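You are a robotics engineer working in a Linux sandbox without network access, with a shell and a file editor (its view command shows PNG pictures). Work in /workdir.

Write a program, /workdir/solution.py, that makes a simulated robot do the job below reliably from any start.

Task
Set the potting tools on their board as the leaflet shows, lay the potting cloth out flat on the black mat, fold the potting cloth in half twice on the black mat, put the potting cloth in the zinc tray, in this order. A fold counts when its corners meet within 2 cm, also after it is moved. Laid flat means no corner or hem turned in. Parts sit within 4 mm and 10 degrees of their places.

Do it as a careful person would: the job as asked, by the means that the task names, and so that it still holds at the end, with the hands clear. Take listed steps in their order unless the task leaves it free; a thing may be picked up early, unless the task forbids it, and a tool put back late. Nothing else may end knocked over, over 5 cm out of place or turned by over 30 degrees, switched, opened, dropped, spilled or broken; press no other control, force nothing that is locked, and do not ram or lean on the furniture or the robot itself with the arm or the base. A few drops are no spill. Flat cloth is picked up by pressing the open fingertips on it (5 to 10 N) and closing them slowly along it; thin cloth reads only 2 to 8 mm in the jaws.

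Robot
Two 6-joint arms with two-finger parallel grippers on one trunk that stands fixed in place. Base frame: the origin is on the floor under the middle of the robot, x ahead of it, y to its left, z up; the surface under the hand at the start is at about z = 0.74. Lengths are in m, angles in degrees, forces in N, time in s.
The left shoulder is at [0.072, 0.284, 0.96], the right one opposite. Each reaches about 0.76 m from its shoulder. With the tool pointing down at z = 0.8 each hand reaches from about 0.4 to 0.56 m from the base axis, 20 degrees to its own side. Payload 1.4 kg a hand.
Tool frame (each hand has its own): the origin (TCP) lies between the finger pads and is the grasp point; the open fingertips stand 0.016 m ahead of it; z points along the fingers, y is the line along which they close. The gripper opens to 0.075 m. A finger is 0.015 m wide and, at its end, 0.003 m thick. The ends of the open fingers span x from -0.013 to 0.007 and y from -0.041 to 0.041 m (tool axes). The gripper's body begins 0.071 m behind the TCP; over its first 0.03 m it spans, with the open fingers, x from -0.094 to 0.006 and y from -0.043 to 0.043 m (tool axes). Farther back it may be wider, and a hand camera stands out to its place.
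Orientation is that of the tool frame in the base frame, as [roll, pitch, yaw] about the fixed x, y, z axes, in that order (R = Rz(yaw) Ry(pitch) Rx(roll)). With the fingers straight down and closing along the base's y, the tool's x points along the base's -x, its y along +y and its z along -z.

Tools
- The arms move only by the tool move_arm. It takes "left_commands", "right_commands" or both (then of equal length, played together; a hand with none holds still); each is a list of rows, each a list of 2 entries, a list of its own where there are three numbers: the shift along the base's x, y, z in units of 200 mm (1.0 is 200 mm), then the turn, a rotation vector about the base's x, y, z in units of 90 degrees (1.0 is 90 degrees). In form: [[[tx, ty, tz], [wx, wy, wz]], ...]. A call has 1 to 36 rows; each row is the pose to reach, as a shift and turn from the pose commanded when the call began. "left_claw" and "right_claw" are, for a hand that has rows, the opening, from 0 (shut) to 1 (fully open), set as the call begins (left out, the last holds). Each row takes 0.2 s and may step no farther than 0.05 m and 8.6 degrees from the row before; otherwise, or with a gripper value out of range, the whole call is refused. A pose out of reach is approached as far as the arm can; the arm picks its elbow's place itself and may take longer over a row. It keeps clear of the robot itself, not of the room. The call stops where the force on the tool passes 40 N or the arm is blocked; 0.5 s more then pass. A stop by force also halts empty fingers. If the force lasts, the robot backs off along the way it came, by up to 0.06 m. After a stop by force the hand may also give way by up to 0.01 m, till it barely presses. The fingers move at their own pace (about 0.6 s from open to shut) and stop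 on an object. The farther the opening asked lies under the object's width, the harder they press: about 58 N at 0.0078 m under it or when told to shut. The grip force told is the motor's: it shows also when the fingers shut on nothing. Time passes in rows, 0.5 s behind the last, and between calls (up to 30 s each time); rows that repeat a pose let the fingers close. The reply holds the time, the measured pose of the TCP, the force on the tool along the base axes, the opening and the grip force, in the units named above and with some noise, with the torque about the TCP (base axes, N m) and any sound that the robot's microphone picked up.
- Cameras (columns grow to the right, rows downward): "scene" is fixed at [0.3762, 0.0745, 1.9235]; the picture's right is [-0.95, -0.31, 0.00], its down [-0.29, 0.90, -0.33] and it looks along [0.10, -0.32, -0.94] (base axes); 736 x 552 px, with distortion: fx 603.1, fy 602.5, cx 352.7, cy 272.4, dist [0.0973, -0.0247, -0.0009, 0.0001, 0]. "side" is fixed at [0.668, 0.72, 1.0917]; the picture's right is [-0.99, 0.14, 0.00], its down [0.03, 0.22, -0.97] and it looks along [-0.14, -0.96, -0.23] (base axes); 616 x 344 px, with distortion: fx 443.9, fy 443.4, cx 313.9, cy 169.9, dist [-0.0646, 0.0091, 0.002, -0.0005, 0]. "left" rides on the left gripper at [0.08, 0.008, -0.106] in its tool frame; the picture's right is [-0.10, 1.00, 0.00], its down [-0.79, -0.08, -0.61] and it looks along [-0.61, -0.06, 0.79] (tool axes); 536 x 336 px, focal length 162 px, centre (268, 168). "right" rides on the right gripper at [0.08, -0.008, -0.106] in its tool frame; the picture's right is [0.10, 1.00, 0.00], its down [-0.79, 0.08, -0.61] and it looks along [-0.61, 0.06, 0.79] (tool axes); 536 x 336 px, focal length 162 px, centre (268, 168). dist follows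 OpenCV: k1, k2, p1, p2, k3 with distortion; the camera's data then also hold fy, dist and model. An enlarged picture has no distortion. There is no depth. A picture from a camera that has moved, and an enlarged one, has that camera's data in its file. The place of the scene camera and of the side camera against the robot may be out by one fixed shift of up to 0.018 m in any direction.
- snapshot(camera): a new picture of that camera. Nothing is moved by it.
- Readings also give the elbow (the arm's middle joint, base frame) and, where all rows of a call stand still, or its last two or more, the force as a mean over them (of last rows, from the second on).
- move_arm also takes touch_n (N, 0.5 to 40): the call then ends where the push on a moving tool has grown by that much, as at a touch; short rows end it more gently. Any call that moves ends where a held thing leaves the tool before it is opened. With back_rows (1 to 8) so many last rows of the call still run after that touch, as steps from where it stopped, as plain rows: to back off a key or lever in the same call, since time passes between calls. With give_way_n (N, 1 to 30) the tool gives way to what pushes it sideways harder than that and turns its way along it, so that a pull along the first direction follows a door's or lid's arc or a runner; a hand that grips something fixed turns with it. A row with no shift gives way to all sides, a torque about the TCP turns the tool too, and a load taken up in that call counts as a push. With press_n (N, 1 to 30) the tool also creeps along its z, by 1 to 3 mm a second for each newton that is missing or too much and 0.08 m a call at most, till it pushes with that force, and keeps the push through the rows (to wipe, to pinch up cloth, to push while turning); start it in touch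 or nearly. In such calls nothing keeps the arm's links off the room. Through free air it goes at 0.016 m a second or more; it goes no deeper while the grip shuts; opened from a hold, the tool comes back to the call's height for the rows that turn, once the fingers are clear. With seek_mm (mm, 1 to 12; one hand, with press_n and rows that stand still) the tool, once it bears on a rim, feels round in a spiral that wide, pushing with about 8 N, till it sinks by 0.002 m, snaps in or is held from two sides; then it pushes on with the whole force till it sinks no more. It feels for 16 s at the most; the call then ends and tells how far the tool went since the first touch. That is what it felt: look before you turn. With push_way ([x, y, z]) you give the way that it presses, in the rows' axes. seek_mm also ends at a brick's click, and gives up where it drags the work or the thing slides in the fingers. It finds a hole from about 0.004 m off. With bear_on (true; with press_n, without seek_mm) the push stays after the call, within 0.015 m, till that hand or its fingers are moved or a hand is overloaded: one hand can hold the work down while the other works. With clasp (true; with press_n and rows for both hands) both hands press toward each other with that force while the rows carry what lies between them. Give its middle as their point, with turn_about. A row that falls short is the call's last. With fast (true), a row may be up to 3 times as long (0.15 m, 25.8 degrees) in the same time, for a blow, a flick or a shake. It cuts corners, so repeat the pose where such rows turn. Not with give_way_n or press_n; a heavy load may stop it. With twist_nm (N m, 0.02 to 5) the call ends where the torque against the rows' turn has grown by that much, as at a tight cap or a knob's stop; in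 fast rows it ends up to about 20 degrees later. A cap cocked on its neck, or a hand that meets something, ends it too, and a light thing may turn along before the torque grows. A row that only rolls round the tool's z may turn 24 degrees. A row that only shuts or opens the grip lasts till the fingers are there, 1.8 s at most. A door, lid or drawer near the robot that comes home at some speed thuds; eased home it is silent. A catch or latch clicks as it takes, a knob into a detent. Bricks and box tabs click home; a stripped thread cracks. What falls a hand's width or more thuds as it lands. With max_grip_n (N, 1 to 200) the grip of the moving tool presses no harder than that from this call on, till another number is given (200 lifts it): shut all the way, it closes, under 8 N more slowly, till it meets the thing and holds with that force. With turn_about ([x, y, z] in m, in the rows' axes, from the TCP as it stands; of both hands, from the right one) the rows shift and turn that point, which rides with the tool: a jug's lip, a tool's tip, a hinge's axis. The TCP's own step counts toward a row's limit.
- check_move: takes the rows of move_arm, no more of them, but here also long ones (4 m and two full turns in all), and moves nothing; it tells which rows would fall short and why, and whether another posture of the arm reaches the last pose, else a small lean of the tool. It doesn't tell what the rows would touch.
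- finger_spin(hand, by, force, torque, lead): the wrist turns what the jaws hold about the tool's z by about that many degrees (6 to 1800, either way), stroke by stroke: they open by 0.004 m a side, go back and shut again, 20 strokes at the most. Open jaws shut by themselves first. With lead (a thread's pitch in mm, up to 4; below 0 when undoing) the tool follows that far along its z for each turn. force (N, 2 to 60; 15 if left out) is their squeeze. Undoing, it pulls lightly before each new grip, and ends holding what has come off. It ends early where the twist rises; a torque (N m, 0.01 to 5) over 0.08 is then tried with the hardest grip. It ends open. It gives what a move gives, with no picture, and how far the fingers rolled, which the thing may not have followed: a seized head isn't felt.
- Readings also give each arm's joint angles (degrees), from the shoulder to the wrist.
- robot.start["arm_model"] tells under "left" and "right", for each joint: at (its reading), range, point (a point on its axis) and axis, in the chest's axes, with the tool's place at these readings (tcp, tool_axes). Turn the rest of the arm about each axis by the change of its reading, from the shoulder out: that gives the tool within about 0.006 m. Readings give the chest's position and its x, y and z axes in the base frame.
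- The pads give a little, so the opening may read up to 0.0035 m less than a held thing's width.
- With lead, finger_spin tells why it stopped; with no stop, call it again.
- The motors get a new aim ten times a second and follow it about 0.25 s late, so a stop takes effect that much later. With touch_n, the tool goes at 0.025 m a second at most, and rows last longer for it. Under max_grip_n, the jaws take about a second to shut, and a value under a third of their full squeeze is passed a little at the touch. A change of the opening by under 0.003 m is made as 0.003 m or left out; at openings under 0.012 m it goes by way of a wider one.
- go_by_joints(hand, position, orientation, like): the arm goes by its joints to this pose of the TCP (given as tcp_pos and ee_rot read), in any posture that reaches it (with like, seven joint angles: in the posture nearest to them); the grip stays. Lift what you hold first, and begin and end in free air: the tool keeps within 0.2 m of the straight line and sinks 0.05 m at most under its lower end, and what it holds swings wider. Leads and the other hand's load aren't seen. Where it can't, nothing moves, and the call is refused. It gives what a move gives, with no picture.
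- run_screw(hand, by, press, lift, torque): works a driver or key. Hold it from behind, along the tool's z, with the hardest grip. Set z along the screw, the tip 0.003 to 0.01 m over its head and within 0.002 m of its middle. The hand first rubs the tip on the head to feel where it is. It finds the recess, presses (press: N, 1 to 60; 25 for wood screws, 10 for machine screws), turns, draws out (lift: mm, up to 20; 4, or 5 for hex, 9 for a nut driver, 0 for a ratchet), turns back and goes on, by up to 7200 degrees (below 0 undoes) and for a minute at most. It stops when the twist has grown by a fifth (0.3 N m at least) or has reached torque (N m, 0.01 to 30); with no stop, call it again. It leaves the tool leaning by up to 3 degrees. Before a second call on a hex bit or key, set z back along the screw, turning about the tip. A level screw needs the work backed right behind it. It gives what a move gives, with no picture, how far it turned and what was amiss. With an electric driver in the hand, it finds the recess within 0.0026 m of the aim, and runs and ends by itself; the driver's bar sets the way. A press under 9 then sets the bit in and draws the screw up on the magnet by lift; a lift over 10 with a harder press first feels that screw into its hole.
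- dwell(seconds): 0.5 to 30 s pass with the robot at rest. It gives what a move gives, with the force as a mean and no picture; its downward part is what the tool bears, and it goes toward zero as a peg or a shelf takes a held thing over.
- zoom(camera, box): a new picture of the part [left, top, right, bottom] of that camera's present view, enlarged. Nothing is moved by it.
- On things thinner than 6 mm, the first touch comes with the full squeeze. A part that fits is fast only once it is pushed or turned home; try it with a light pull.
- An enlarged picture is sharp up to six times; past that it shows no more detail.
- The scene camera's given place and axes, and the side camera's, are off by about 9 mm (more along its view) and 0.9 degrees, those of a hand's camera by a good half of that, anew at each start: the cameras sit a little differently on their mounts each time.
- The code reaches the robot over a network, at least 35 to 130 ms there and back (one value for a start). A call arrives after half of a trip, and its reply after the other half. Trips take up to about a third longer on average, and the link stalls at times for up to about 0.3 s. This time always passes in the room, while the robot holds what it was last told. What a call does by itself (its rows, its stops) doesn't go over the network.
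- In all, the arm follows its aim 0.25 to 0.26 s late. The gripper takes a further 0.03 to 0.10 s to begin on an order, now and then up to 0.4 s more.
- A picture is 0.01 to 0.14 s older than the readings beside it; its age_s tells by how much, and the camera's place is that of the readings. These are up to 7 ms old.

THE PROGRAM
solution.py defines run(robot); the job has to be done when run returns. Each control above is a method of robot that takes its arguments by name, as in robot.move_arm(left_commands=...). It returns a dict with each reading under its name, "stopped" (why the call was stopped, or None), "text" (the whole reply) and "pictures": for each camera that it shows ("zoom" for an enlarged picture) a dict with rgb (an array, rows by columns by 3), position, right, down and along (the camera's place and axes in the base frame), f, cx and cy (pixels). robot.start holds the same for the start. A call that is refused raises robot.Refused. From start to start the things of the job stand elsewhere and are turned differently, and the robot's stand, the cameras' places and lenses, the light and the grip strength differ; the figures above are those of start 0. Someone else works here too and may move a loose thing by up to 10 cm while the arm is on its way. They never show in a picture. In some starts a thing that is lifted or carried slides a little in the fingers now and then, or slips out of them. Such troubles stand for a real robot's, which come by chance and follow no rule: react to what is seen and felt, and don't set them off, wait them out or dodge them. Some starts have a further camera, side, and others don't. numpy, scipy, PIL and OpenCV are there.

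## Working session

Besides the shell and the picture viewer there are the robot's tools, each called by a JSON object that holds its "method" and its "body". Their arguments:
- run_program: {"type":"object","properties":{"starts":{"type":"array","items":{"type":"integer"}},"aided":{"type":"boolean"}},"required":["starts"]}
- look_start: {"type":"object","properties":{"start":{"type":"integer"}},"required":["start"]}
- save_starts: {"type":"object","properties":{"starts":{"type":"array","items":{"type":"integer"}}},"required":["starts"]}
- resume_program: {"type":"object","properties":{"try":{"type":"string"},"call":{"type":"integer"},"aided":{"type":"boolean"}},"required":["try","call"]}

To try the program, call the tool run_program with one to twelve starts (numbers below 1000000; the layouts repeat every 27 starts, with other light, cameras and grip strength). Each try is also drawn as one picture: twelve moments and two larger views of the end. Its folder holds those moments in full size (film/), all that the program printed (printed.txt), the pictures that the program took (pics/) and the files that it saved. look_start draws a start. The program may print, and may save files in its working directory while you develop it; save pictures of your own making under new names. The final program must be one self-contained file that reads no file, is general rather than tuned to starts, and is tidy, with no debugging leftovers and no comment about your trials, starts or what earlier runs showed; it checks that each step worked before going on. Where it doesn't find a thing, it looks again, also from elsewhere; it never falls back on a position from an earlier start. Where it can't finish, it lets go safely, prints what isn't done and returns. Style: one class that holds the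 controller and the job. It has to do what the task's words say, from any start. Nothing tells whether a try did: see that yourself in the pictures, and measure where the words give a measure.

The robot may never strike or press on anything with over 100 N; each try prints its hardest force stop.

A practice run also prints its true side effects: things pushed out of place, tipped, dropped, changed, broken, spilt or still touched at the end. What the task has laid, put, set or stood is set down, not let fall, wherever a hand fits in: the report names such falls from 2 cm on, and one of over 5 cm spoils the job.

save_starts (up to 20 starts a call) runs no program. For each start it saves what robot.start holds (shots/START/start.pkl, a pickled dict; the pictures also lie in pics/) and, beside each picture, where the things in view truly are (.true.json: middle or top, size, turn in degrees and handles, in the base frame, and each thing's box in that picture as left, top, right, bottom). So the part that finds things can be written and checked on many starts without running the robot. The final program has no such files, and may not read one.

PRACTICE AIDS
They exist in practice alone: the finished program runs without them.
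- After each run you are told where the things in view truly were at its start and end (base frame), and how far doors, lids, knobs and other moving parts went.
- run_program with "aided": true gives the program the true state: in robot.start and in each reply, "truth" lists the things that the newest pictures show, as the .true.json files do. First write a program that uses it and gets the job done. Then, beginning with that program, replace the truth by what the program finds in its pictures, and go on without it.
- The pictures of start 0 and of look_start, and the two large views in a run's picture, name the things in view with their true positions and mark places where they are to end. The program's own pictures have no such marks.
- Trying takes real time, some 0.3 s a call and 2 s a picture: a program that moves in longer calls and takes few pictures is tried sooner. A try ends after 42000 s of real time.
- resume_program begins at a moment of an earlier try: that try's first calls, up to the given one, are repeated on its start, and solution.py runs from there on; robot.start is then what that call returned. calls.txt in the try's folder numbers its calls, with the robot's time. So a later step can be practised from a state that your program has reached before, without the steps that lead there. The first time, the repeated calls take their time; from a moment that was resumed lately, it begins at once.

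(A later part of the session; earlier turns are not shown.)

View /workdir/tmp/m.png

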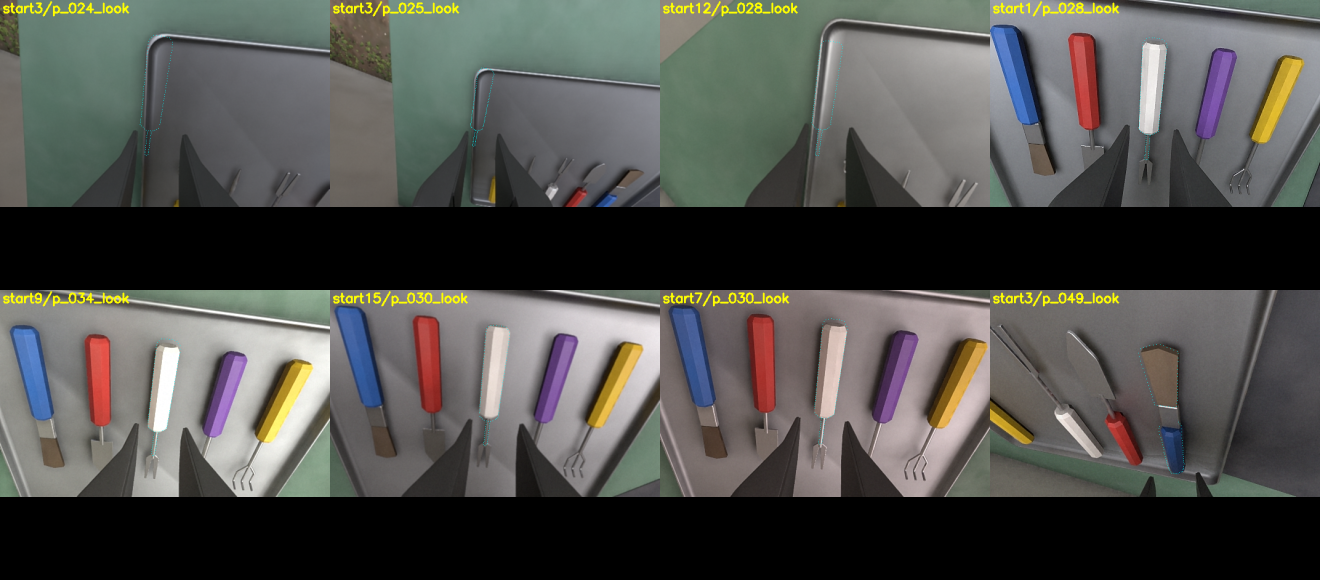

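```bash
cd /workdir && cat > t32.py <<'E'
__name__='x';exec(open('/workdir/pv.py').read())
ims=[]
for f in sorted(glob.glob('runs/033_start*/p_0[01]*.pkl')):
    d=pickle.load(open(f,'rb'))
    if d['item']!='squeeze bottle' or d['kind']=='board': continue
    d=getp(f,cov=False);P=d.P;Q=spout_turned(d.cam,slid(P,[0,0,.4]));t=true_item(d.it,d.truth)
    e=lambda T:round(math.degrees(wrap(heading(T[:,0])-heading(t[:,0]))))
    print(f[9:-4],e(P),e(Q),end=' | ')
    if 'start3' in f or 'start12' in f or 'start4' in f: ims.append(show(f))
tile(ims[:12],4,330,230)
E
python t32.py
```

```text
start1/p_007_look 0 3 | start1/p_008_held -2 9 | start1/p_009_look -1 10 | start1/p_010_held -5 18 | start1/p_013_sits -3 -4 | start12/p_007_look 1 23 | start12/p_008_held 1 24 | start12/p_009_look 1 -4 | start12/p_010_held 0 47 | start12/p_013_sits -1 22 | start14/p_007_look -1 -2 | start14/p_008_held -1 6 | start14/p_009_look -1 22 | start14/p_010_held -1 22 | start14/p_013_sits 0 -1 | start15/p_009_look -1 2 | start15/p_010_held -3 20 | start15/p_011_look -3 0 | start15/p_012_held -3 20 | start15/p_015_sits -4 -1 | start3/p_005_look 21 -168 | start3/p_006_held 23 -170 | start3/p_009_sits 22 1 | start4/p_007_look 2 -7 | start4/p_008_held 4 26 | start4/p_009_look 3 2 | start4/p_010_held 4 -6 | start4/p_012_held 3 2 | start4/p_015_sits 4 3 | start7/p_007_look 5 -160 | start7/p_008_held 4 -65 | start7/p_009_look 4 27 | start7/p_010_held 3 6 | start7/p_013_sits 1 24 | start9/p_007_look 0 151 | start9/p_008_held -1 22 | start9/p_009_look -1 -10 | start9/p_010_held -3 20 | start9/p_012_held -3 20 | start9/p_015_sits -2 -11 | 
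```

View /workdir/tmp/m.png

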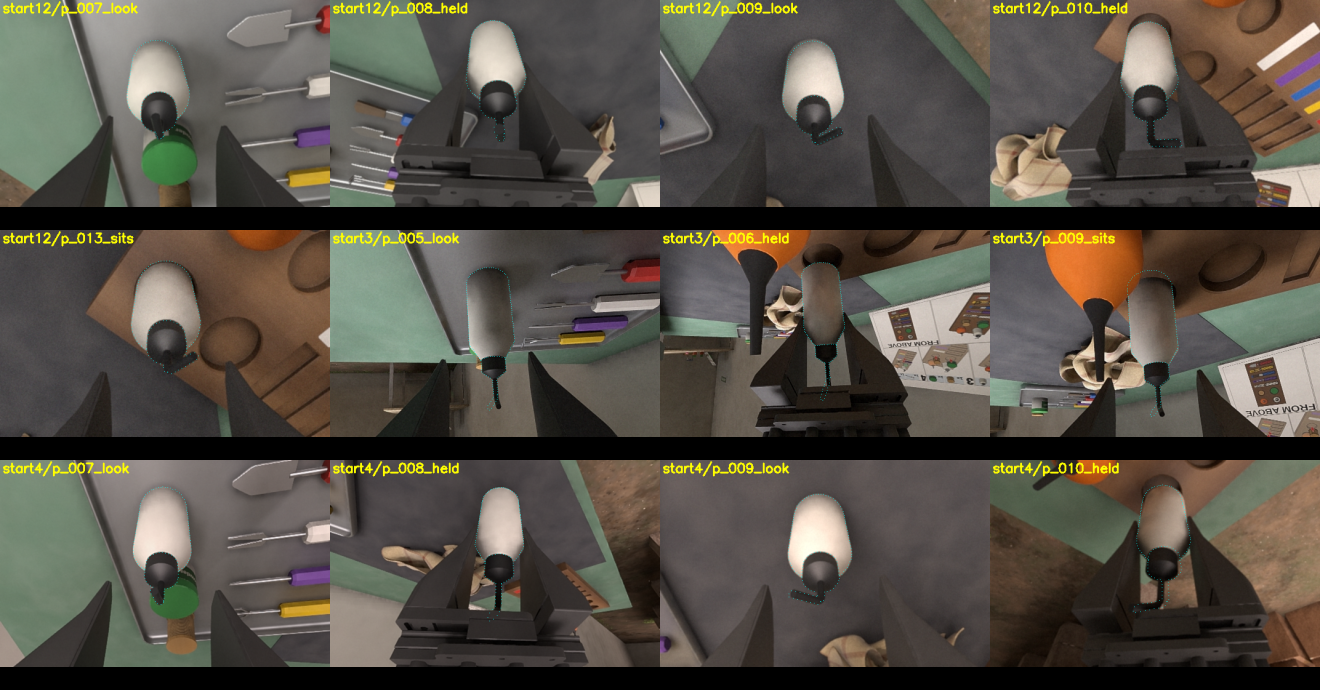

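```bash
cd /workdir && cat >> pv.py <<'E'
def run_job(r,k=0):
    f=sorted(glob.glob('runs/%s/ck_*.pkl'%r),key=lambda f:int(f.split('_')[-1][:-4]))[k];j=PottingJob.__new__(PottingJob);vars(j).update(pickle.load(open(f,'rb')));return j
def scene_zooms(r,j):
    for f in sorted(glob.glob('runs/%s/pics/*zoom*.png'%r)):
        d=json.load(open(f[:-4]+'.json'))
        if d['position'][2]>1.5:
            c=load(f);c.T=j.scene_pose;develop(c,j.gains['scene']);yield f,cover(c,np.zeros(c.rgb.shape[:2]))
def first_truth(r): return pickle.load(open(sorted(glob.glob('runs/%s/p_*.pkl'%r))[0],'rb'))['truth']
E
ls runs/033_start3/pics | sed -n '38,46p'; cat > t33.py <<'E'
__name__='x';exec(open('/workdir/pv.py').read())
ims=[];it=KIT[1]
for n in (3,7,12,1):
    r='033_start%d'%n;j=run_job(r);f,c=next(scene_zooms(r,j));T=true_item(it,first_truth(r))
    fit=fit_item(c,it,T,[1e-4,1e-4,1e-4,.003,.003,1e-4]);Q=spout_turned(c,fit.pose)
    u=project(c,apply(fit.pose,[0,0,.04])).astype(int);im=c.rgb[max(0,u[1]-70):u[1]+70,max(0,u[0]-70):u[0]+70];ims.append(cv2.resize(im,None,fx=3,fy=3,interpolation=cv2.INTER_CUBIC))
    im=ims[-1].copy()
    for P,col in((fit.pose,(0,255,0)),(Q,(255,0,0))): dots(im,(project(c,apply(P,np.linspace(SPOUT[:6].mean(0),SPOUT[6:].mean(0),8)-BOTTLE_GRIP*UP))-np.maximum(u-70,0)+.5)*3,col,1)
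    ims.append(im)
tile(ims,4,330,330)
E
python t33.py
```

```text
042_right.png
045_right.json
045_right.png
047_right.json
047_right.png
050_right.json
050_right.png
052_right.json
052_right.png
```

View /workdir/tmp/m.png

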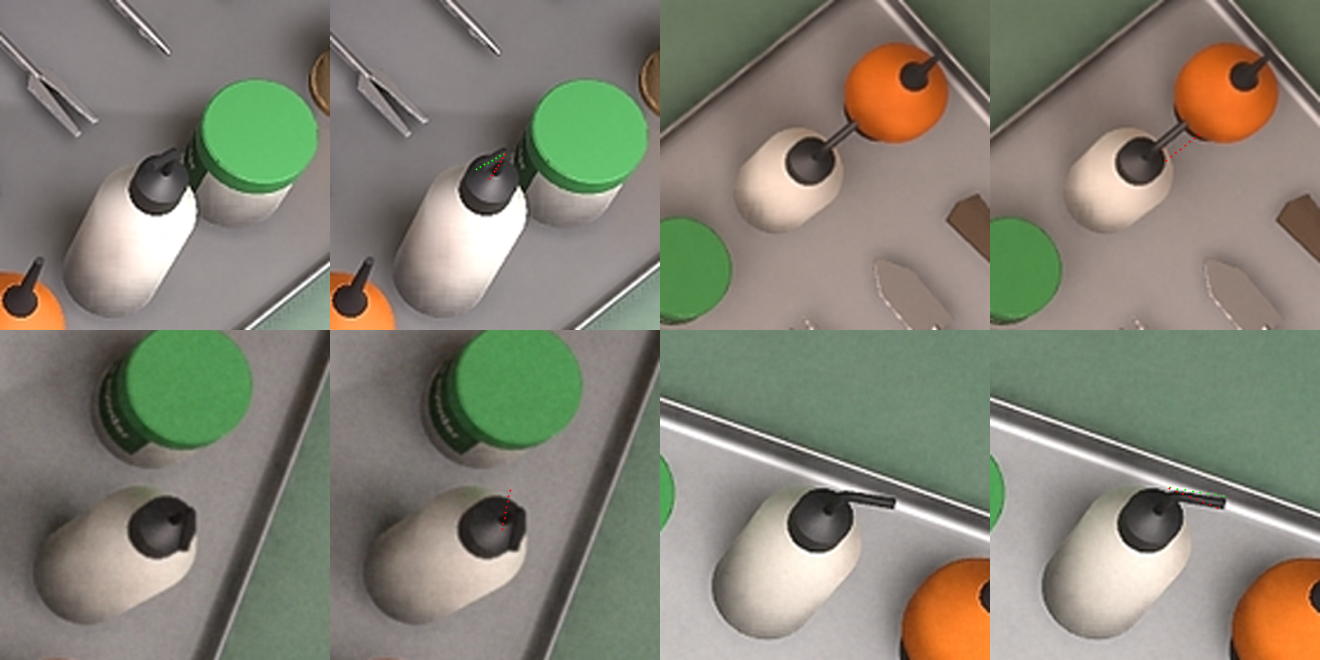

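```bash
cd /workdir && grep -l "look [a-z]* 0\.[01]" runs/033_*/dev.txt; for n in 1 4 7 9 12 14 15; do awk '/===== twine/{f=1} /===== powder/{f=0} f' runs/033_start$n/dev.txt | grep -E "look [a-z]* 0\.[0-3]" | sed "s/^/$n /"; done; awk '/===== twine/{f=1} /===== powder/{f=0} f' runs/033_start15/dev.txt | grep -E "tub|look|tray" | cut -c1-110|head -20; grep -h "tray score" runs/033_*/dev.txt | awk '{gsub(/[\[\]]/,"");if($4*$4+$5*$5>9)print}'
```

```text
runs/033_start14/dev.txt
runs/033_start3/dev.txt
runs/033_start7/dev.txt
runs/033_start9/dev.txt
7    look left 0.05 0.04 [ 1.3  2.  -0. ] err [-23 -43  -1] 2 tilt 0
7    look left 0.11 0.12 [ 6.   4.6 -0. ] err [-18 -41  -1] 2 tilt 0
9    look left 0.13 0.09 [-0.1 -0.1 -0.3] err [24  8 -1] 0 tilt 0
14    look left 0.09 0.07 [-0.7  1.1  0. ] err [-26 -78   0] -5 tilt 0
14    look left 0.10 0.11 [ 1.3 -0.9  0. ] err [-24 -80   0] -5 tilt 0
   tray score 1.96 [0. 0.]
   seek powder tub 0.93 0.94 err [-2 -1 -1] -1 tilt 0
MOVE powder tub right relay cost 2.9 lean 12 h 0.815 to [0.33 0.12] t 329
   look right 0.94 0.95 [-3.1 -1.4 -2.4] err [-5 -2 -3] -1 tilt 0
MOVE powder tub left seat cost 0.9 lean 33 h 0.814 to [0.46 0.55] t 362
   look left 0.86 0.83 [ 0.8 -0.6  0.6] err [-4 -2  0] -1 tilt 0
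   tray score 2.00 2.5 2.5
   tray score 1.99 -2.5  5. 
   tray score 1.99 -7.5  2.5
   tray score 1.99 -2.5  5. 
   tray score 1.99 -2.5  2.5
   tray score 1.99 -2.5 -2.5
   tray score 1.99 2.5 2.5
   tray score 1.99 7.5 2.5
   tray score 1.96 -5. 10.
   tray score 1.95 -2.5  2.5
   tray score 1.97 -5.   2.5
   tray score 1.97  2.5 -2.5
   tray score 1.97 -2.5  2.5
   tray score 1.97  5.  -2.5
   tray score 1.97 -5.   2.5
   tray score 1.97  2.5 -2.5
   tray score 1.94 -2.5  2.5
```

```bash
cd /workdir && cat > t34.py <<'E'
__name__='x';exec(open('/workdir/pv.py').read())
import collections
R=collections.defaultdict(list)
for f in sorted(glob.glob('runs/033_start*/p_*.pkl')):
    d=pickle.load(open(f,'rb'))
    if d['kind']=='board': continue
    d=getp(f,cov=False);it=d.it;t=true_item(it,d.truth)
    if norm(t[:3,3]-d.P[:3,3])>.015: continue
    m=np.zeros(d.cam.rgb.shape[:2],np.uint8);paint_hull(m,d.cam,apply(d.P,it.parts[0].points));m=(cv2.erode(m,np.ones((9,9),np.uint8))>0)&~d.cam.covered
    if m.sum()>50: R[it.name].append([likeness(d.cam,it.parts[0].colour)[m].mean(),*np.median(d.cam.tones[m],0)])
np.set_printoptions(precision=2)
for k,v in R.items():
    v=np.array(v);print(k,len(v),'like',np.percentile(v[:,0],[0,10,50]),'min',v[:,1:].min(0),'max',v[:,1:].max(0),'worst',v[v[:,0].argmin(),1:])
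E
python t34.py
```

```text
air blower 36 like [0.66 0.83 0.88] min [ 0.49 -1.11  4.06] max [ 0.69 -0.66  4.82] worst [ 0.49 -0.66  4.61]
squeeze bottle 37 like [0.69 0.79 0.97] min [-0.01 -0.16  4.29] max [ 0.14 -0.02  5.46] worst [-0.01 -0.08  4.29]
twine spool 37 like [0.7  0.82 1.  ] min [ 0.2  -0.44  3.24] max [ 0.3 -0.3  5.1] worst [ 0.26 -0.38  4.3 ]
powder tub 38 like [0.62 0.76 1.  ] min [-0.71 -0.65  3.93] max [-0.35 -0.33  5.24] worst [-0.42 -0.49  4.12]
white fork 22 like [0.63 0.79 0.92] min [-0.01 -0.06  4.77] max [ 0.05 -0.    5.62] worst [ 0.03 -0.04  4.77]
purple dibber 51 like [0.75 0.88 0.97] min [0.29 0.49 3.82] max [0.39 0.65 4.73] worst [0.33 0.57 4.16]
blue brush 44 like [0.29 0.78 0.89] min [-0.52  0.28  3.69] max [-0.14  0.51  5.01] worst [-0.14  0.28  3.77]
yellow rake 60 like [0.76 0.82 0.99] min [ 0.05 -1.38  4.  ] max [ 0.24 -0.7   5.48] worst [ 0.23 -0.82  4.04]
red spade 46 like [0.76 0.93 1.  ] min [ 0.79 -0.12  3.54] max [ 1.06 -0.06  4.53] worst [ 0.8  -0.07  4.02]
```

```bash
cd /workdir && python - <<'E'
p='src/b_vision.py';s=open(p).read()
s=s.replace('"blue": ((-1.4, -0.25), (0.25, 1.1), (3.2, 9.0), 0.15)','"blue": ((-1.4, -0.1), (0.2, 1.1), (3.2, 9.0), 0.12)')
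open(p,'w').write(s)
p='src/f_items.py';s=open(p).read()
s=s.replace('''    """A bottle's pose turned to where its spout shows as a dark line; as it is if none does."""
    turns = np.array([slid(T, [0, 0, a]) for a in np.radians(np.arange(0, 360, 4))])''','''    """A bottle's pose turned to where its spout shows as a dark line; in doubt it keeps its heading or the opposite one."""
    angles = np.radians(np.arange(0, 360, 3))
    turns = np.array([slid(T, [0, 0, a]) for a in angles])''')
s=s.replace('''    scores = ndimage.gaussian_filter1d(np.clip(np.minimum(*sides) - line, 0, 0.8).mean(1), 1.2, mode="wrap")
    return turns[scores.argmax()] if scores.max() > 0.2 else T''','''    scores = ndimage.gaussian_filter1d(np.clip(np.minimum(*sides) - line, 0, 0.8).mean(1), 1.5, mode="wrap")
    return turns[(scores + np.exp(-(np.sin(angles) / 0.1) ** 2) * (0.17 + 0.03 * np.cos(angles))).argmax()]''')
s=s.replace("[0.008, 0, -0.005 + abs(R[2, 0]) * 0.006]","[0.008, 0, -GRIP_DEPTH + abs(R[2, 0]) * 0.006]")
s=s.replace("WELL_DEPTH, SLOT_DEPTH, SLOT_X, BOTTLE_GRIP = 0.012, 0.006, -0.040, 0.061","WELL_DEPTH, SLOT_DEPTH, SLOT_X = 0.012, 0.006, -0.040\nBOTTLE_GRIP, GRIP_DEPTH = 0.061, 0.0055")
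open(p,'w').write(s)

p='src/g_arms.py';s=open(p).read()
s=s.replace("self.poses, self.seated = {}, set()","self.poses, self.seated, self.decoys = {}, set(), []")
open(p,'w').write(s)
p='exp/devhead.py';s=open(p).read()
s=s.replace("    j.aim_lost=dict.fromkeys(HANDS,True)\n","    j.aim_lost=dict.fromkeys(HANDS,True);vars(j).setdefault('decoys',[])\n")
open(p,'w').write(s)

p='src/k_items.py';s=open(p).read()
a=s.index("    def search_area");b=s.index("    def look_at_item")
s=s[:a]+'''    def search_area(self, middle):
        """An enlarged scene picture round a place, without the look-alikes on leaflet and tags, and the places in it."""
        places = box_grid(middle, (0.2, 0.2), 0.004)
        places[:, 2] = self.floor_under(places)
        cam = self.zoom_on("scene", box_corners([*middle, TABLE_Z + 0.06], [0.21, 0.21, 0.06]))
        mask, leaflet = cam.covered.astype(np.uint8), self.furniture()["leaflet"][0]
        paint_hull(mask, cam, apply(leaflet.T, box_corners([0, 0, 0], leaflet.half * [0.3, 0.9, 0.8])))
        for y in TAGS.values():
            paint_hull(mask, cam, apply(self.board, box_corners([TAG_X, y, 0], [*TAG_HALF + 0.002, 0])))
        rim = np.min([distance_to(s, places) for s in self.furniture()["tray"]], 0)
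        return cover(cam, mask), places[(np.abs(apply(inverse(self.table_frame()), places)[:, 0] - 0.1) < 0.35) & (rim > 0.011)]

    def locate(self, item, areas):
        """Seeks an item where it last was, else all over the table; areas holds the pictures taken so far."""
        def area(middle):
            key = tuple(middle[:2].round(3))
            areas[key] = areas.get(key) or self.search_area(middle[:2])
            return areas[key]

        seen = item.name in self.poses
        known = self.poses.pop(item.name, pose(self.poses.get("squeeze bottle", self.tray)[:3, :3], self.tray[:3, 3]))
        first = {TRAY_Z: self.tray, BOARD_Z: self.board}.get(float(self.floor_under(known[:3, 3])), known)[:3, 3]
        best = recognise(area(first)[0], item, known) if seen else None
        if seen: log('   stay', item.name, '%.2f' % best.quality, np.round((best.pose - known)[:3, 3] * 1e3), round(math.degrees(wrap(heading(best.pose[:, 0]) - heading(known[:, 0])))), dev_miss(self, item, best.pose))  # DEV
        if best is None or best.quality < (0.3 if item.name in self.seated else 0.47):
            tiles = apply(self.table_frame(), box_grid((0.1, 0), (0.15, 0.72), 0.33))
            taken = [s for name, parts in self.item_solids().items() for s in parts if name in areas["found"] | self.seated]
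            taken += [solid(P, (0, 0, 1), 0.02) for name, P in self.decoys if name == item.name]
            for middle in [first, *sorted(tiles, key=lambda p: norm(p - known[:3, 3]))]:
                cam, places = area(middle)
                fit = seek_item(cam, item, places[np.min([distance_to(s, places) for s in taken] + [np.ones(len(places))], 0) > 0.006], known)
                log('   seek', item.name, fit and '%.2f %.2f' % (fit.quality, fit.share), dev_miss(self, item, fit and fit.pose))  # DEV
                best = fit if fit and (best is None or fit.quality > best.quality) else best
                if best and best.quality > 0.56:
                    break
            if best is None or best.quality < 0.42:
                self.decoys = [d for d in self.decoys if d[0] != item.name]
                return
        self.poses[item.name] = best.pose
        areas["found"].add(item.name)

    def review(self):
        """Looks over the whole table: board, tray, free ground, and which items are in their seats."""
        self.park()
        cam = self.picture("scene")
        self.track_furniture(cam)
        areas = {"found": set()}
        for item in sorted(KIT, key=lambda item: {"grey": 0, "pale": 2}.get(item.parts[0].colour, 1)):
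            self.locate(item, areas)
            shift, twist = pose_change(self.board @ item.seat, self.poses.get(item.name, self.tray))
            if norm(shift) < (0.007 if item.name in self.seated else 0.003) and norm(twist) < 0.14:
                self.seated.add(item.name)
                self.poses[item.name] = self.board @ item.seat
            else:
                self.seated.discard(item.name)
        self.map_ground(cam)

'''+s[b:]
s=s.replace("            if fit.quality > 0.4:\n                return flat_pose","            if fit.quality > (0.45 if item.parts[0].colour == \"pale\" else 0.34):\n                return flat_pose")
s=s.replace('''    def pick_item(self, item, move):''','''    def feel_floor(self, hand, item, T):
        """Touches the ground beside a flat item; gives the tool pose put right in height, or None if a finger stands on something."""
        P = self.poses[item.name]
        clear = item.rest - GRIP_DEPTH if self.floor_under(P[:3, 3]) < P[2, 3] - 0.006 else 0.0005
        for depth in (clear + 0.007, clear + 0.014):
            self.follow({hand: [shifted(T, -depth * UP)]}, 0.008, free=False)
            sunk = T[2, 3] - self.where(hand)[2, 3]
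            if sunk < depth - 0.003:
                break
        log('   floor %.1f of %.1f' % (sunk * 1e3, depth * 1e3), self.reading[hand + '_ft_force'])  # DEV
        return shifted(T, (clear - sunk) * UP) if sunk > clear - 0.008 else None

    def pick_item(self, item, move):''')
s=s.replace('''                self.follow({hand: [self.hover_over(hand, T)]}, 0.03, still=0)
                return None
            change,''','''                self.follow({hand: [self.hover_over(hand, T)]}, 0.03, still=0)
                if P is None:
                    self.decoys.append((item.name, self.poses.pop(item.name)))
                else:
                    self.poses[item.name] = P
                return None
            change,''')
s=s.replace('''        if not (stopped or self.follow({hand: [T]}, 0.01)):
            self.settle(hand, T, 0.002, 2)
            reached = self.where(hand)
            self.work_jaws([hand], 0, 2, max_grip_n=item.force)
            log('   grip', hand, self.gap(hand), np.round(pose_change(T, reached) @ T[:3, :3] * [[1e3], [57.3]], 1).tolist())  # DEV
            if self.holds(hand, item):
                return move.grasp @ pose(p=(inverse(T) @ reached)[:3, 3] * [1, 0, 1])
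''','''        goal = None if stopped else T if item.upright else self.feel_floor(hand, item, T)
        if goal is not None and not self.follow({hand: [goal]}, 0.01):
            self.settle(hand, goal, 0.002 if item.upright else 0.0012, 2)
            reached = self.where(hand)
            self.work_jaws([hand], 0, 2, max_grip_n=item.force)
            log('   grip', hand, self.gap(hand), np.round(pose_change(goal, reached) @ T[:3, :3] * [[1e3], [57.3]], 1).tolist())  # DEV
            if self.holds(hand, item):
                return move.grasp @ pose(p=(inverse(goal) @ reached)[:3, 3] * [1, 0, 1])
''')
s=s.replace('''        return self.where(hand)[2, 3] - T[2, 3] < (0.0055 if item.upright else 0.0035)''','''        left = self.where(hand)[:3, 3] - T[:3, 3]
        return left[2] < 0.0055 if item.upright else left[2] < 0.0025 or (left[2] < 0.007 and norm(left[:2]) < 0.0025)''')
s=s.replace("        hand = move.hand\n        for _ in range(4):","        hand = move.hand\n        for _ in range(3):")
a=s.index("    def seat_item")
s=s[:a]+'''    def set_tools(self):
        """Brings each item into its seat, by way of a place on the table where no one hand reaches both."""
        tries, relays, item = dict.fromkeys([i.name for i in KIT], 0), 0, None
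        while True:
            if item is None:
                self.review()
                item = next((i for i in KIT if i.name not in self.seated and tries[i.name] < 9), None)
                if item is None:
                    return len(self.seated) == len(KIT)
            tries[item.name] += 1
            move = self.plan_move(item, relay_cost=2.0 + 2 * relays) if item.name in self.poses else None
            log('MOVE', item.name, move and dev_move(move), 't %.0f' % self.reading['clock'])  # DEV
            self.park([h for h in HANDS if move is None or h != move.hand])
            grasp = move and self.pick_item(item, move)
            relayed = grasp is not None and self.deliver(item, move, grasp) and not move.final
            if move and move.final: log('=====', item.name, item.name in self.seated, dev_seat(self, item))  # DEV
            item, relays = (item, relays + 1) if relayed else (None, 0)
'''
s=s.replace('''        """Carries the held item where the move takes it and sets it down there."""''','''        """Carries the held item where the move takes it and sets it down there; False if it is lost on the way."""''')
s=s.replace('''0.06 * UP)]}, 0.03, still=0)
                return
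''','''0.06 * UP)]}, 0.03, still=0)
                return False
''')
s=s.replace('''                    return self.release(hand, item, target, T, move.final)
''','''                    self.release(hand, item, target, T, move.final)
                    return True
''')
s=s.replace('''        self.release(hand, item, move.target, move.target @ grasp, move.final)
''','''        self.lower_item(hand, item, move.target @ grasp)
        self.release(hand, item, move.target, move.target @ grasp, move.final)
        return True
''')
open(p,'w').write(s)
p='src/f_items.py';s=open(p).read()
s=s.replace('''def seek_item(cam''','''def recognise(cam, item, T):
    """Fits an item that stands level near a pose."""
    spread = [1e-4, 1e-4, 1e-4 if item.upright else 0.04, 0.004, 0.004, 1e-4]
    fit = spot_item(cam, item, T, spread)
    return fit_item(cam, item, item.pointed(cam, fit.pose), spread) if item.upright else fit


def seek_item(cam''')
open(p,'w').write(s)
E
cat > t35.py <<'E'
__name__='x';exec(open('/workdir/pv.py').read())
# fork + bottle seek on the first scene zoom of each run
def dev_miss(*a): return ''
for r in sorted(glob.glob('runs/03[13]_start*')):
    r=r[5:];j=run_job(r);j.decoys=[];f,c=next(scene_zooms(r,j));t=first_truth(r);j.zoom_on=lambda *a:c
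    cam,places=j.search_area(j.tray[:2,3]);o=[]
    for it in (KIT[1],KIT[4],KIT[6]):
        fit=seek_item(cam,it,places,j.tray);T=true_item(it,t);g=recognise(cam,it,slid(fit.pose,[.003,-.003,0]))
        o.append('%.2f %3.0f %4.0f (%.2f %.0f %.0f)'%(fit.quality,norm((fit.pose-T)[:3,3])*1e3,math.degrees(wrap(heading(fit.pose[:,0])-heading(T[:,0]))),g.quality,norm((g.pose-fit.pose)[:3,3])*1e3,math.degrees(wrap(heading(g.pose[:,0])-heading(T[:,0])))))
    print(r,' | '.join(o))
E
python t35.py
```

```text
031_start1 0.81   5   -1 (0.81 0 -1) | 0.78   4   -0 (0.73 0 -0) | 0.82   5    0 (0.82 0 0)
031_start16 0.85   1    0 (0.85 0 0) | 0.45 129  -91 (0.51 0 -91) | 0.77   3    0 (0.76 0 0)
031_start9 0.65   2   -0 (0.65 0 -0) | 0.70   2    1 (0.72 0 1) | 0.58   2   -0 (0.58 0 -1)
033_start1 0.81   5   -1 (0.81 0 -1) | 0.79   3   -0 (0.72 0 -0) | 0.82   5    0 (0.82 0 0)
033_start12 0.77   8    1 (0.77 0 1) | 0.44  79    0 (0.44 0 0) | 0.79   7   -0 (0.80 0 0)
033_start14 0.76   5    3 (0.76 0 3) | 0.38 222 -179 (0.41 1 -179) | 0.71   4    1 (0.72 0 1)
033_start15 0.68   2   -1 (0.68 0 -1) | 0.55 231   89 (0.56 0 89) | 0.70   2   -0 (0.71 0 -0)
033_start3 0.65   2 -179 (0.65 0 -179) | 0.42 125   90 (0.60 7 91) | 0.74   3    0 (0.74 0 0)
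033_start4 0.75  23    3 (0.76 0 3) | 0.40  57    1 (0.41 0 1) | 0.81  21    1 (0.80 0 1)
033_start7 0.56   8    2 (0.56 0 2) | 0.63   4    2 (0.63 0 2) | 0.87   7    1 (0.88 0 1)
033_start9 0.65   2   -0 (0.65 0 -0) | 0.63  12    1 (0.64 1 1) | 0.58   2   -0 (0.59 0 -0)
```

```bash
cd /workdir && cat > t36.py <<'E'
__name__='x';exec(open('/workdir/pv.py').read())
ims=[];it=KIT[4]
for r in ('031_start16','033_start12','033_start14','033_start15','033_start3','033_start4'):
    j=run_job(r);f,c=next(scene_zooms(r,j));t=first_truth(r);T=true_item(it,t)
    u=project(c,apply(T,[0.02,0,0])).astype(int);im=c.rgb[max(0,u[1]-130):u[1]+130,max(0,u[0]-130):u[0]+130];ims.append(im)
    size = 2 * round(0.014 * c.f[0] / norm(T[:3,3] - c.T[:3, 3])) + 1
    light = cv2.blur(c.image[..., 1], (size // 6 * 2 + 1,) * 2)
    ground = cv2.morphologyEx(light, cv2.MORPH_OPEN, cv2.getStructuringElement(cv2.MORPH_ELLIPSE, (size, size)))
    m=likeness(c,'pale') * np.clip((c.image[..., 1] / (ground + 1) - 1.04) / 0.1, 0, 1)
    ims.append(np.dstack([(m*255).astype(np.uint8)]*3)[max(0,u[1]-130):u[1]+130,max(0,u[0]-130):u[0]+130])
tile(ims,6,220,220)
E
python t36.py
```

```text
(no output)
```

View /workdir/tmp/m.png

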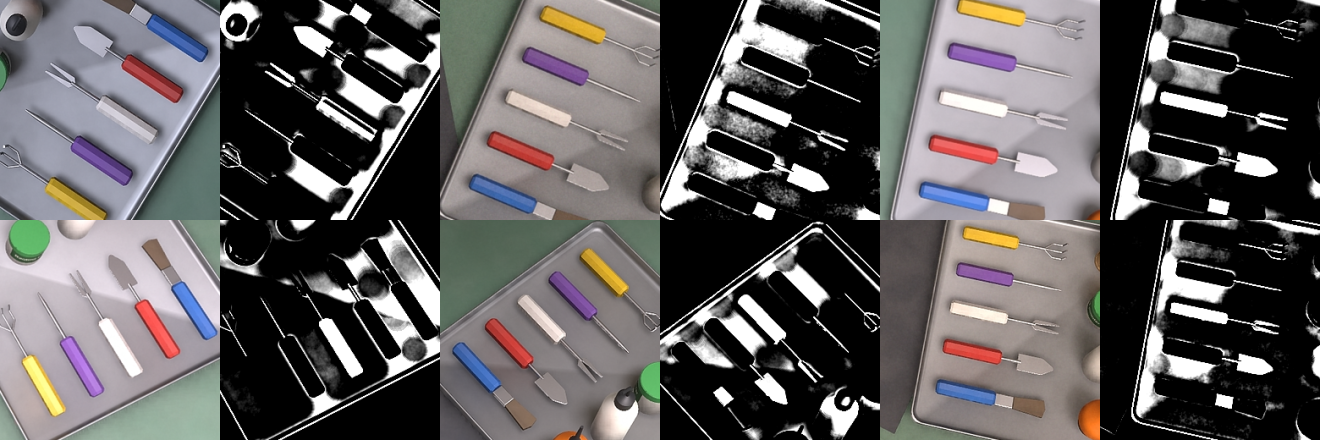

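```bash
cd /workdir && python - <<'E'
p='src/f_items.py';s=open(p).read()
a=s.index('    if colour == "pale":\n        size');b=s.index("    places = places + item.rest * UP")
s=s[:a]+"    cam = against_ground(cam, item)\n"+s[b:]
s=s.replace('''def recognise(cam, item, T):
    """Fits an item that stands level near a pose."""
''','''def against_ground(cam, item):
    """For a pale item, a picture from afar in which only what is lighter or warmer than the ground round it counts as pale."""
    if item.parts[0].colour != "pale":
        return cam
    if "lighter" not in cam.maps:
        size = 2 * round(0.04 * cam.f[0] / (cam.T[2, 3] - TABLE_Z)) + 1
        ground = cv2.medianBlur(np.clip(0.8 * cam.image, 0, 255).astype(np.uint8), size) / 0.8
        red, green, blue = np.log((cv2.blur(cam.image, (3, 3)) + 8) / (ground + 8)).transpose(2, 0, 1)
        cam.maps["lighter"] = likeness(cam, "pale") * np.clip((green + 2 * (red - blue) - 0.05) / 0.1, 0, 1).astype(np.float32)
    return NS(**{**vars(cam), "maps": {**cam.maps, "pale": cam.maps["lighter"]}})


def recognise(cam, item, T):
    """Fits an item that stands level near a pose."""
    cam = against_ground(cam, item)
''')
open(p,'w').write(s)
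E
cat > t35.py <<'E'
__name__='x';exec(open('/workdir/pv.py').read())
def dev_miss(*a): return ''
ims=[]
for r in sorted(glob.glob('runs/03[13]_start*')):
    r=r[5:];j=run_job(r);j.decoys=[];f,c=next(scene_zooms(r,j));t=first_truth(r);j.zoom_on=lambda *a:c
    cam,places=j.search_area(j.tray[:2,3]);o=[];it=KIT[4]
    j.poses={k.name:seek_item(cam,k,places,j.tray).pose for k in KIT if k is not it}
    free=lambda:places[np.min([distance_to(s,places) for p in j.item_solids().values() for s in p],0)>.006]
    fit=seek_item(cam,it,free(),j.tray);T=true_item(it,t);g=recognise(cam,it,slid(fit.pose,[.003,-.003,0]))
    j.poses[it.name]=T;b=seek_item(cam,it,free(),j.tray)
    print(r,'%.2f %3.0f %4.0f (%.2f %.0f)'%(fit.quality,norm((fit.pose-T)[:3,3])*1e3,math.degrees(wrap(heading(fit.pose[:,0])-heading(T[:,0]))),g.quality,norm((g.pose-fit.pose)[:3,3])*1e3),'second %.2f %.0f'%(b.quality,norm((b.pose-T)[:3,3])*1e3))
E
python t35.py
```

```text
031_start1 0.79   8   -0 (0.82 2) second 0.37 205
031_start16 0.47 127   90 (0.48 0) second 0.47 127
031_start9 0.47 239   89 (0.47 1) second 0.47 239
033_start1 0.77   3   -0 (0.77 0) second 0.39 205
033_start12 0.48 131   97 (0.47 4) second 0.48 131
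033_start14 0.35 230  171 (0.35 1) second 0.35 230
033_start15 0.58   1    1 (0.57 0) second 0.33 142
033_start3 0.53   2   -0 (0.51 0) second 0.45 122
033_start4 0.46  17    1 (0.47 5) second 0.46 17
033_start7 0.72   4    2 (0.73 0) second 0.46 149
033_start9 0.48 239   89 (0.47 0) second 0.46 239
```

```bash
cd /workdir && cat > t36.py <<'E'
__name__='x';exec(open('/workdir/pv.py').read())
ims=[];it=KIT[4]
for r in ('031_start16','033_start12','033_start14','033_start9'):
    j=run_job(r);f,c=next(scene_zooms(r,j));t=first_truth(r);T=true_item(it,t);j.zoom_on=lambda *a:c
    cam,places=j.search_area(j.tray[:2,3])
    g=recognise(cam,it,T);b=seek_item(cam,it,places,j.tray);w=against_ground(cam,it)
    sc=lambda P,d:outline_scores(w,silhouette(w,P,it,.007),P[None],d)[0]
    print(r,'true q %.2f share %.2f'%(g.quality,g.share),np.round((g.pose-T)[:3,3]*1e3),'score %.2f %.2f'%(sc(g.pose,.0024),sc(g.pose,.001)),'best %.2f %.2f'%(sc(b.pose,.0024),sc(b.pose,.001)),'place',np.linalg.norm(places[:,:2]-g.pose[:2,3],axis=1).min())
    im=c.rgb.copy();drawi(im,c,g.pose,it);drawi(im,c,b.pose,it,(255,0,0));ims.append(im)
    ims.append(np.dstack([(w.maps['pale']*255).astype(np.uint8)]*3))
tile(ims,4,400,400)
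E
python t36.py
```

```text
031_start16 true q 0.57 share 0.56 [ 3. -0. -0.] score 0.65 0.40 best 0.65 0.46 place 0.0016201413973887804
033_start12 true q 0.45 share 0.44 [-2. -2. -0.] score 0.49 0.40 best 0.63 0.59 place 0.0019270144209868035
033_start14 true q 0.45 share 0.41 [ 5. -2.  0.] score 0.49 0.42 best 0.49 0.39 place 0.0003056697174136896
033_start9 true q 0.48 share 0.54 [-1.  1. -0.] score 0.44 0.43 best 0.58 0.48 place 0.0017923823947495773
```

View /workdir/tmp/m.png

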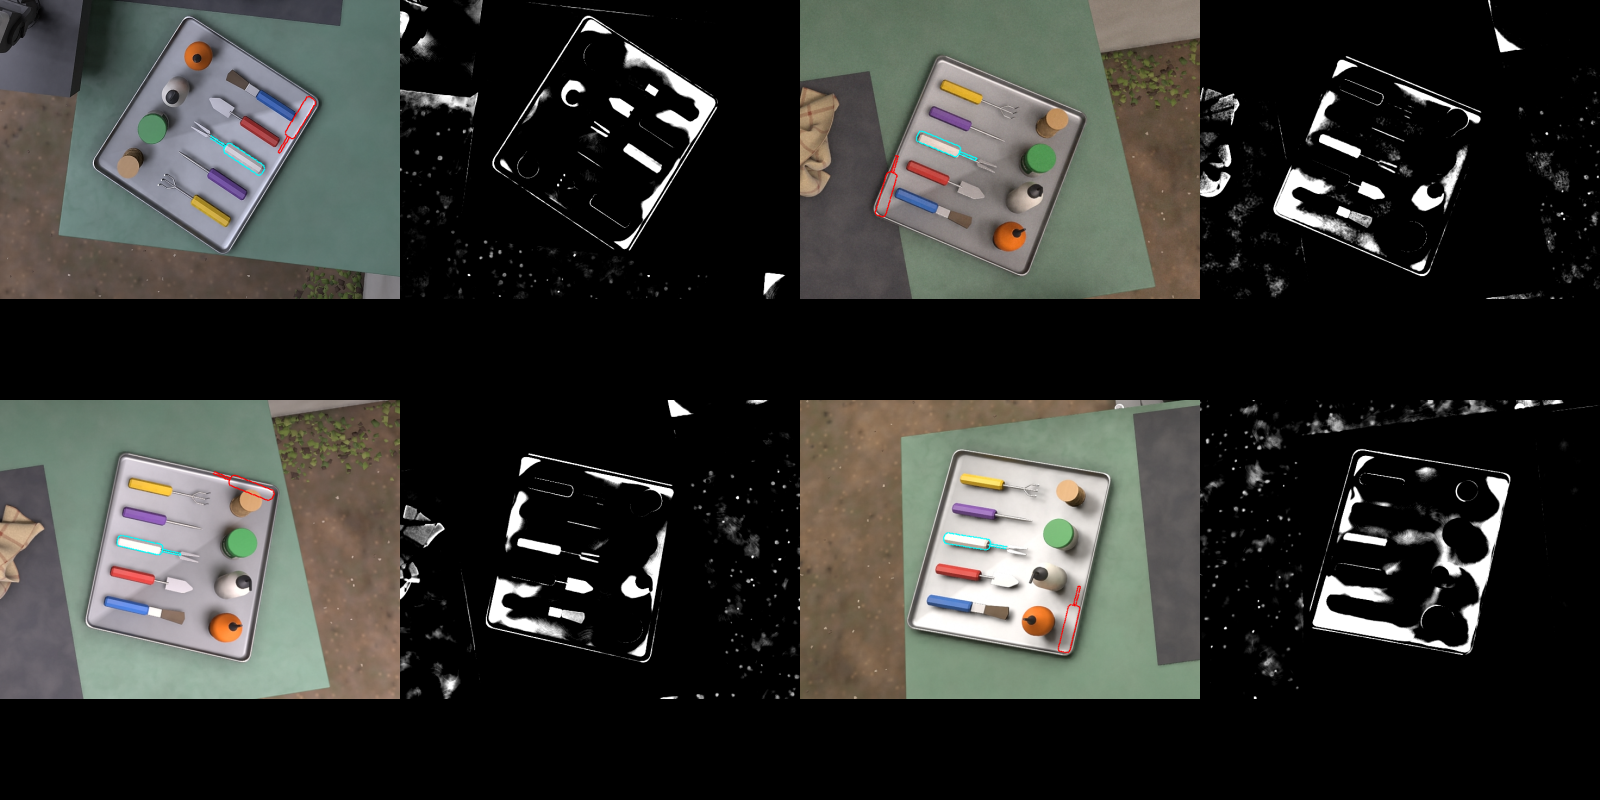

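```bash
cd /workdir && python - <<'E'
p='src/f_items.py';s=open(p).read()
a=s.index("def against_ground");b=s.index("STAND_OFF, LIFT_Z")
s=s[:a]+'''def pale_bar(cam, poses):
    """How clearly a handle shows at each of the poses that is lighter or warmer than the ground on all its sides."""
    if "warmth" not in cam.maps:
        cam.maps["warmth"] = cv2.blur(cam.tones[..., 2] + 2 * (cam.tones[..., 0] - cam.tones[..., 1]), (3, 3))
    axis, scores = box_grid((0, 0), (0.03, 0), 0.01), []
    ends = np.array([[-0.047, 0, 0], [0.048, 0.008, 0], [0.048, -0.008, 0]])
    for i in range(0, len(poses), 8000):
        top, *round_it = (project(cam, placed(poses[i:i + 8000], points)) for points in (axis + 0.005 * UP, axis + [0, 0.015, 0], axis - [0, 0.015, 0], ends))
        inner, left, right, beyond = (sample(cam.maps["warmth"], pixels) for pixels in (top, *round_it))
        sides = (np.clip((inner - np.maximum(left, right)) / 0.12, 0, 1) * sample(likeness(cam, "pale"), top)).mean(1)
        scores.append(sides * (0.4 + 0.6 * np.clip((inner[:, [0, -1, -1]] - beyond) / 0.12, 0, 1).mean(1)))
    return np.concatenate(scores)


def fit_from_afar(cam, item, T):
    """Fits an item that stands level at about this pose, and tells which way it points."""
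    spread = np.array([1e-4, 1e-4, 1e-4 if item.upright else 0.05, 0.003, 0.003, 1e-4])
    fit = fit_item(cam, item, item.pointed(cam, fit_item(cam, item, T, spread).pose), spread)
    if item.parts[0].colour == "pale":
        fit.quality = 0.6 * fit.quality + 0.4 * pale_bar(cam, fit.pose[None])[0]
    return fit


def seek_item(cam, item, places, known=np.eye(4)):
    """Seeks an item over the places (n x 3) where it may be; gives its fit, or None. A round one keeps its known heading."""
    colour = item.parts[0].colour
    places = places[sample(likeness(cam, colour), project(cam, places + item.parts[0].points.mean(0))[None])[0] > 0.4] if len(places) else places
    if not len(places):
        return None
    poses = level_poses(places, heading(known[:, 0]) + np.radians([0] if item.upright else np.arange(-90, 90, 7.5)))
    if colour == "pale":
        poses = poses[np.argsort(-pale_bar(cam, poses))[:12]]
    return fit_from_afar(cam, item, match_item(cam, item, poses, [0, 0, 0.14 * (not item.upright), 0.004, 0.004, 0]))


'''+s[b:]
open(p,'w').write(s)
p='src/k_items.py';s=open(p).read()
s=s.replace("best = recognise(area(first)[0], item, known) if seen else None","best = seek_item(area(first)[0], item, box_grid(known[:2, 3], (0.008, 0.008), 0.004, known[2, 3]), known) if seen else None")
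s=s.replace("if seen: log('   stay'","if best: log('   stay'")
s=s.replace("fit = seek_item(cam, item, places[np.min([distance_to(s, places) for s in taken] + [np.ones(len(places))], 0) > 0.006], known)",
 "free = np.min([distance_to(s, places) for s in taken] + [np.ones(len(places))], 0) > 0.006\n                fit = seek_item(cam, item, places[free] + item.rest * UP, known)")
open(p,'w').write(s)
E
cat > t35.py <<'E'
__name__='x';exec(open('/workdir/pv.py').read())
def dev_miss(*a): return ''
ims=[]
for r in sorted(glob.glob('runs/03[13]_start*')):
    r=r[5:];j=run_job(r);j.decoys=[];f,c=next(scene_zooms(r,j));t=first_truth(r);j.zoom_on=lambda *a:c
    cam,places=j.search_area(j.tray[:2,3]);o=[];it=KIT[4]
    j.poses={k.name:seek_item(cam,k,places+k.rest*UP,j.tray).pose for k in KIT if k is not it}
    free=lambda:places[np.min([distance_to(s,places) for p in j.item_solids().values() for s in p],0)>.006]+it.rest*UP
    t0=time.time();fit=seek_item(cam,it,free(),j.tray);t0=time.time()-t0;T=true_item(it,t);g=seek_item(cam,it,box_grid(fit.pose[:2,3]+.003,(.008,.008),.004,fit.pose[2,3]),fit.pose)
    j.poses[it.name]=fit.pose;b=seek_item(cam,it,free(),j.tray)
    print(r,'%.2f %3.0f %4.0f (%.2f %.0f)'%(fit.quality,norm((fit.pose-T)[:3,3])*1e3,math.degrees(wrap(heading(fit.pose[:,0])-heading(T[:,0]))),g.quality,norm((g.pose-fit.pose)[:3,3])*1e3),'second %.2f %.0f'%(b.quality,norm((b.pose-T)[:3,3])*1e3),'%.1fs'%t0)
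E
python t35.py
```

```text
031_start1 0.84   6   -0 (0.84 0) second 0.47 215 0.1s
031_start16 0.66 121  -91 (0.66 0) second 0.73 3 0.1s
031_start9 0.80   2    1 (0.81 6) second 0.51 214 0.1s
033_start1 0.84   6   -0 (0.84 0) second 0.50 215 0.1s
033_start12 0.67   7    3 (0.67 0) second 0.33 147 0.1s
033_start14 0.72   7    1 (0.72 2) second 0.44 182 0.1s
033_start15 0.69   1    2 (0.73 1) second 0.48 222 0.1s
033_start3 0.71   6   -2 (0.71 1) second 0.28 150 0.1s
033_start4 0.72  22   -1 (0.71 0) second 0.35 205 0.1s
033_start7 0.76   4    2 (0.76 0) second 0.49 154 0.1s
033_start9 0.80   2    1 (0.82 0) second 0.60 243 0.1s
```

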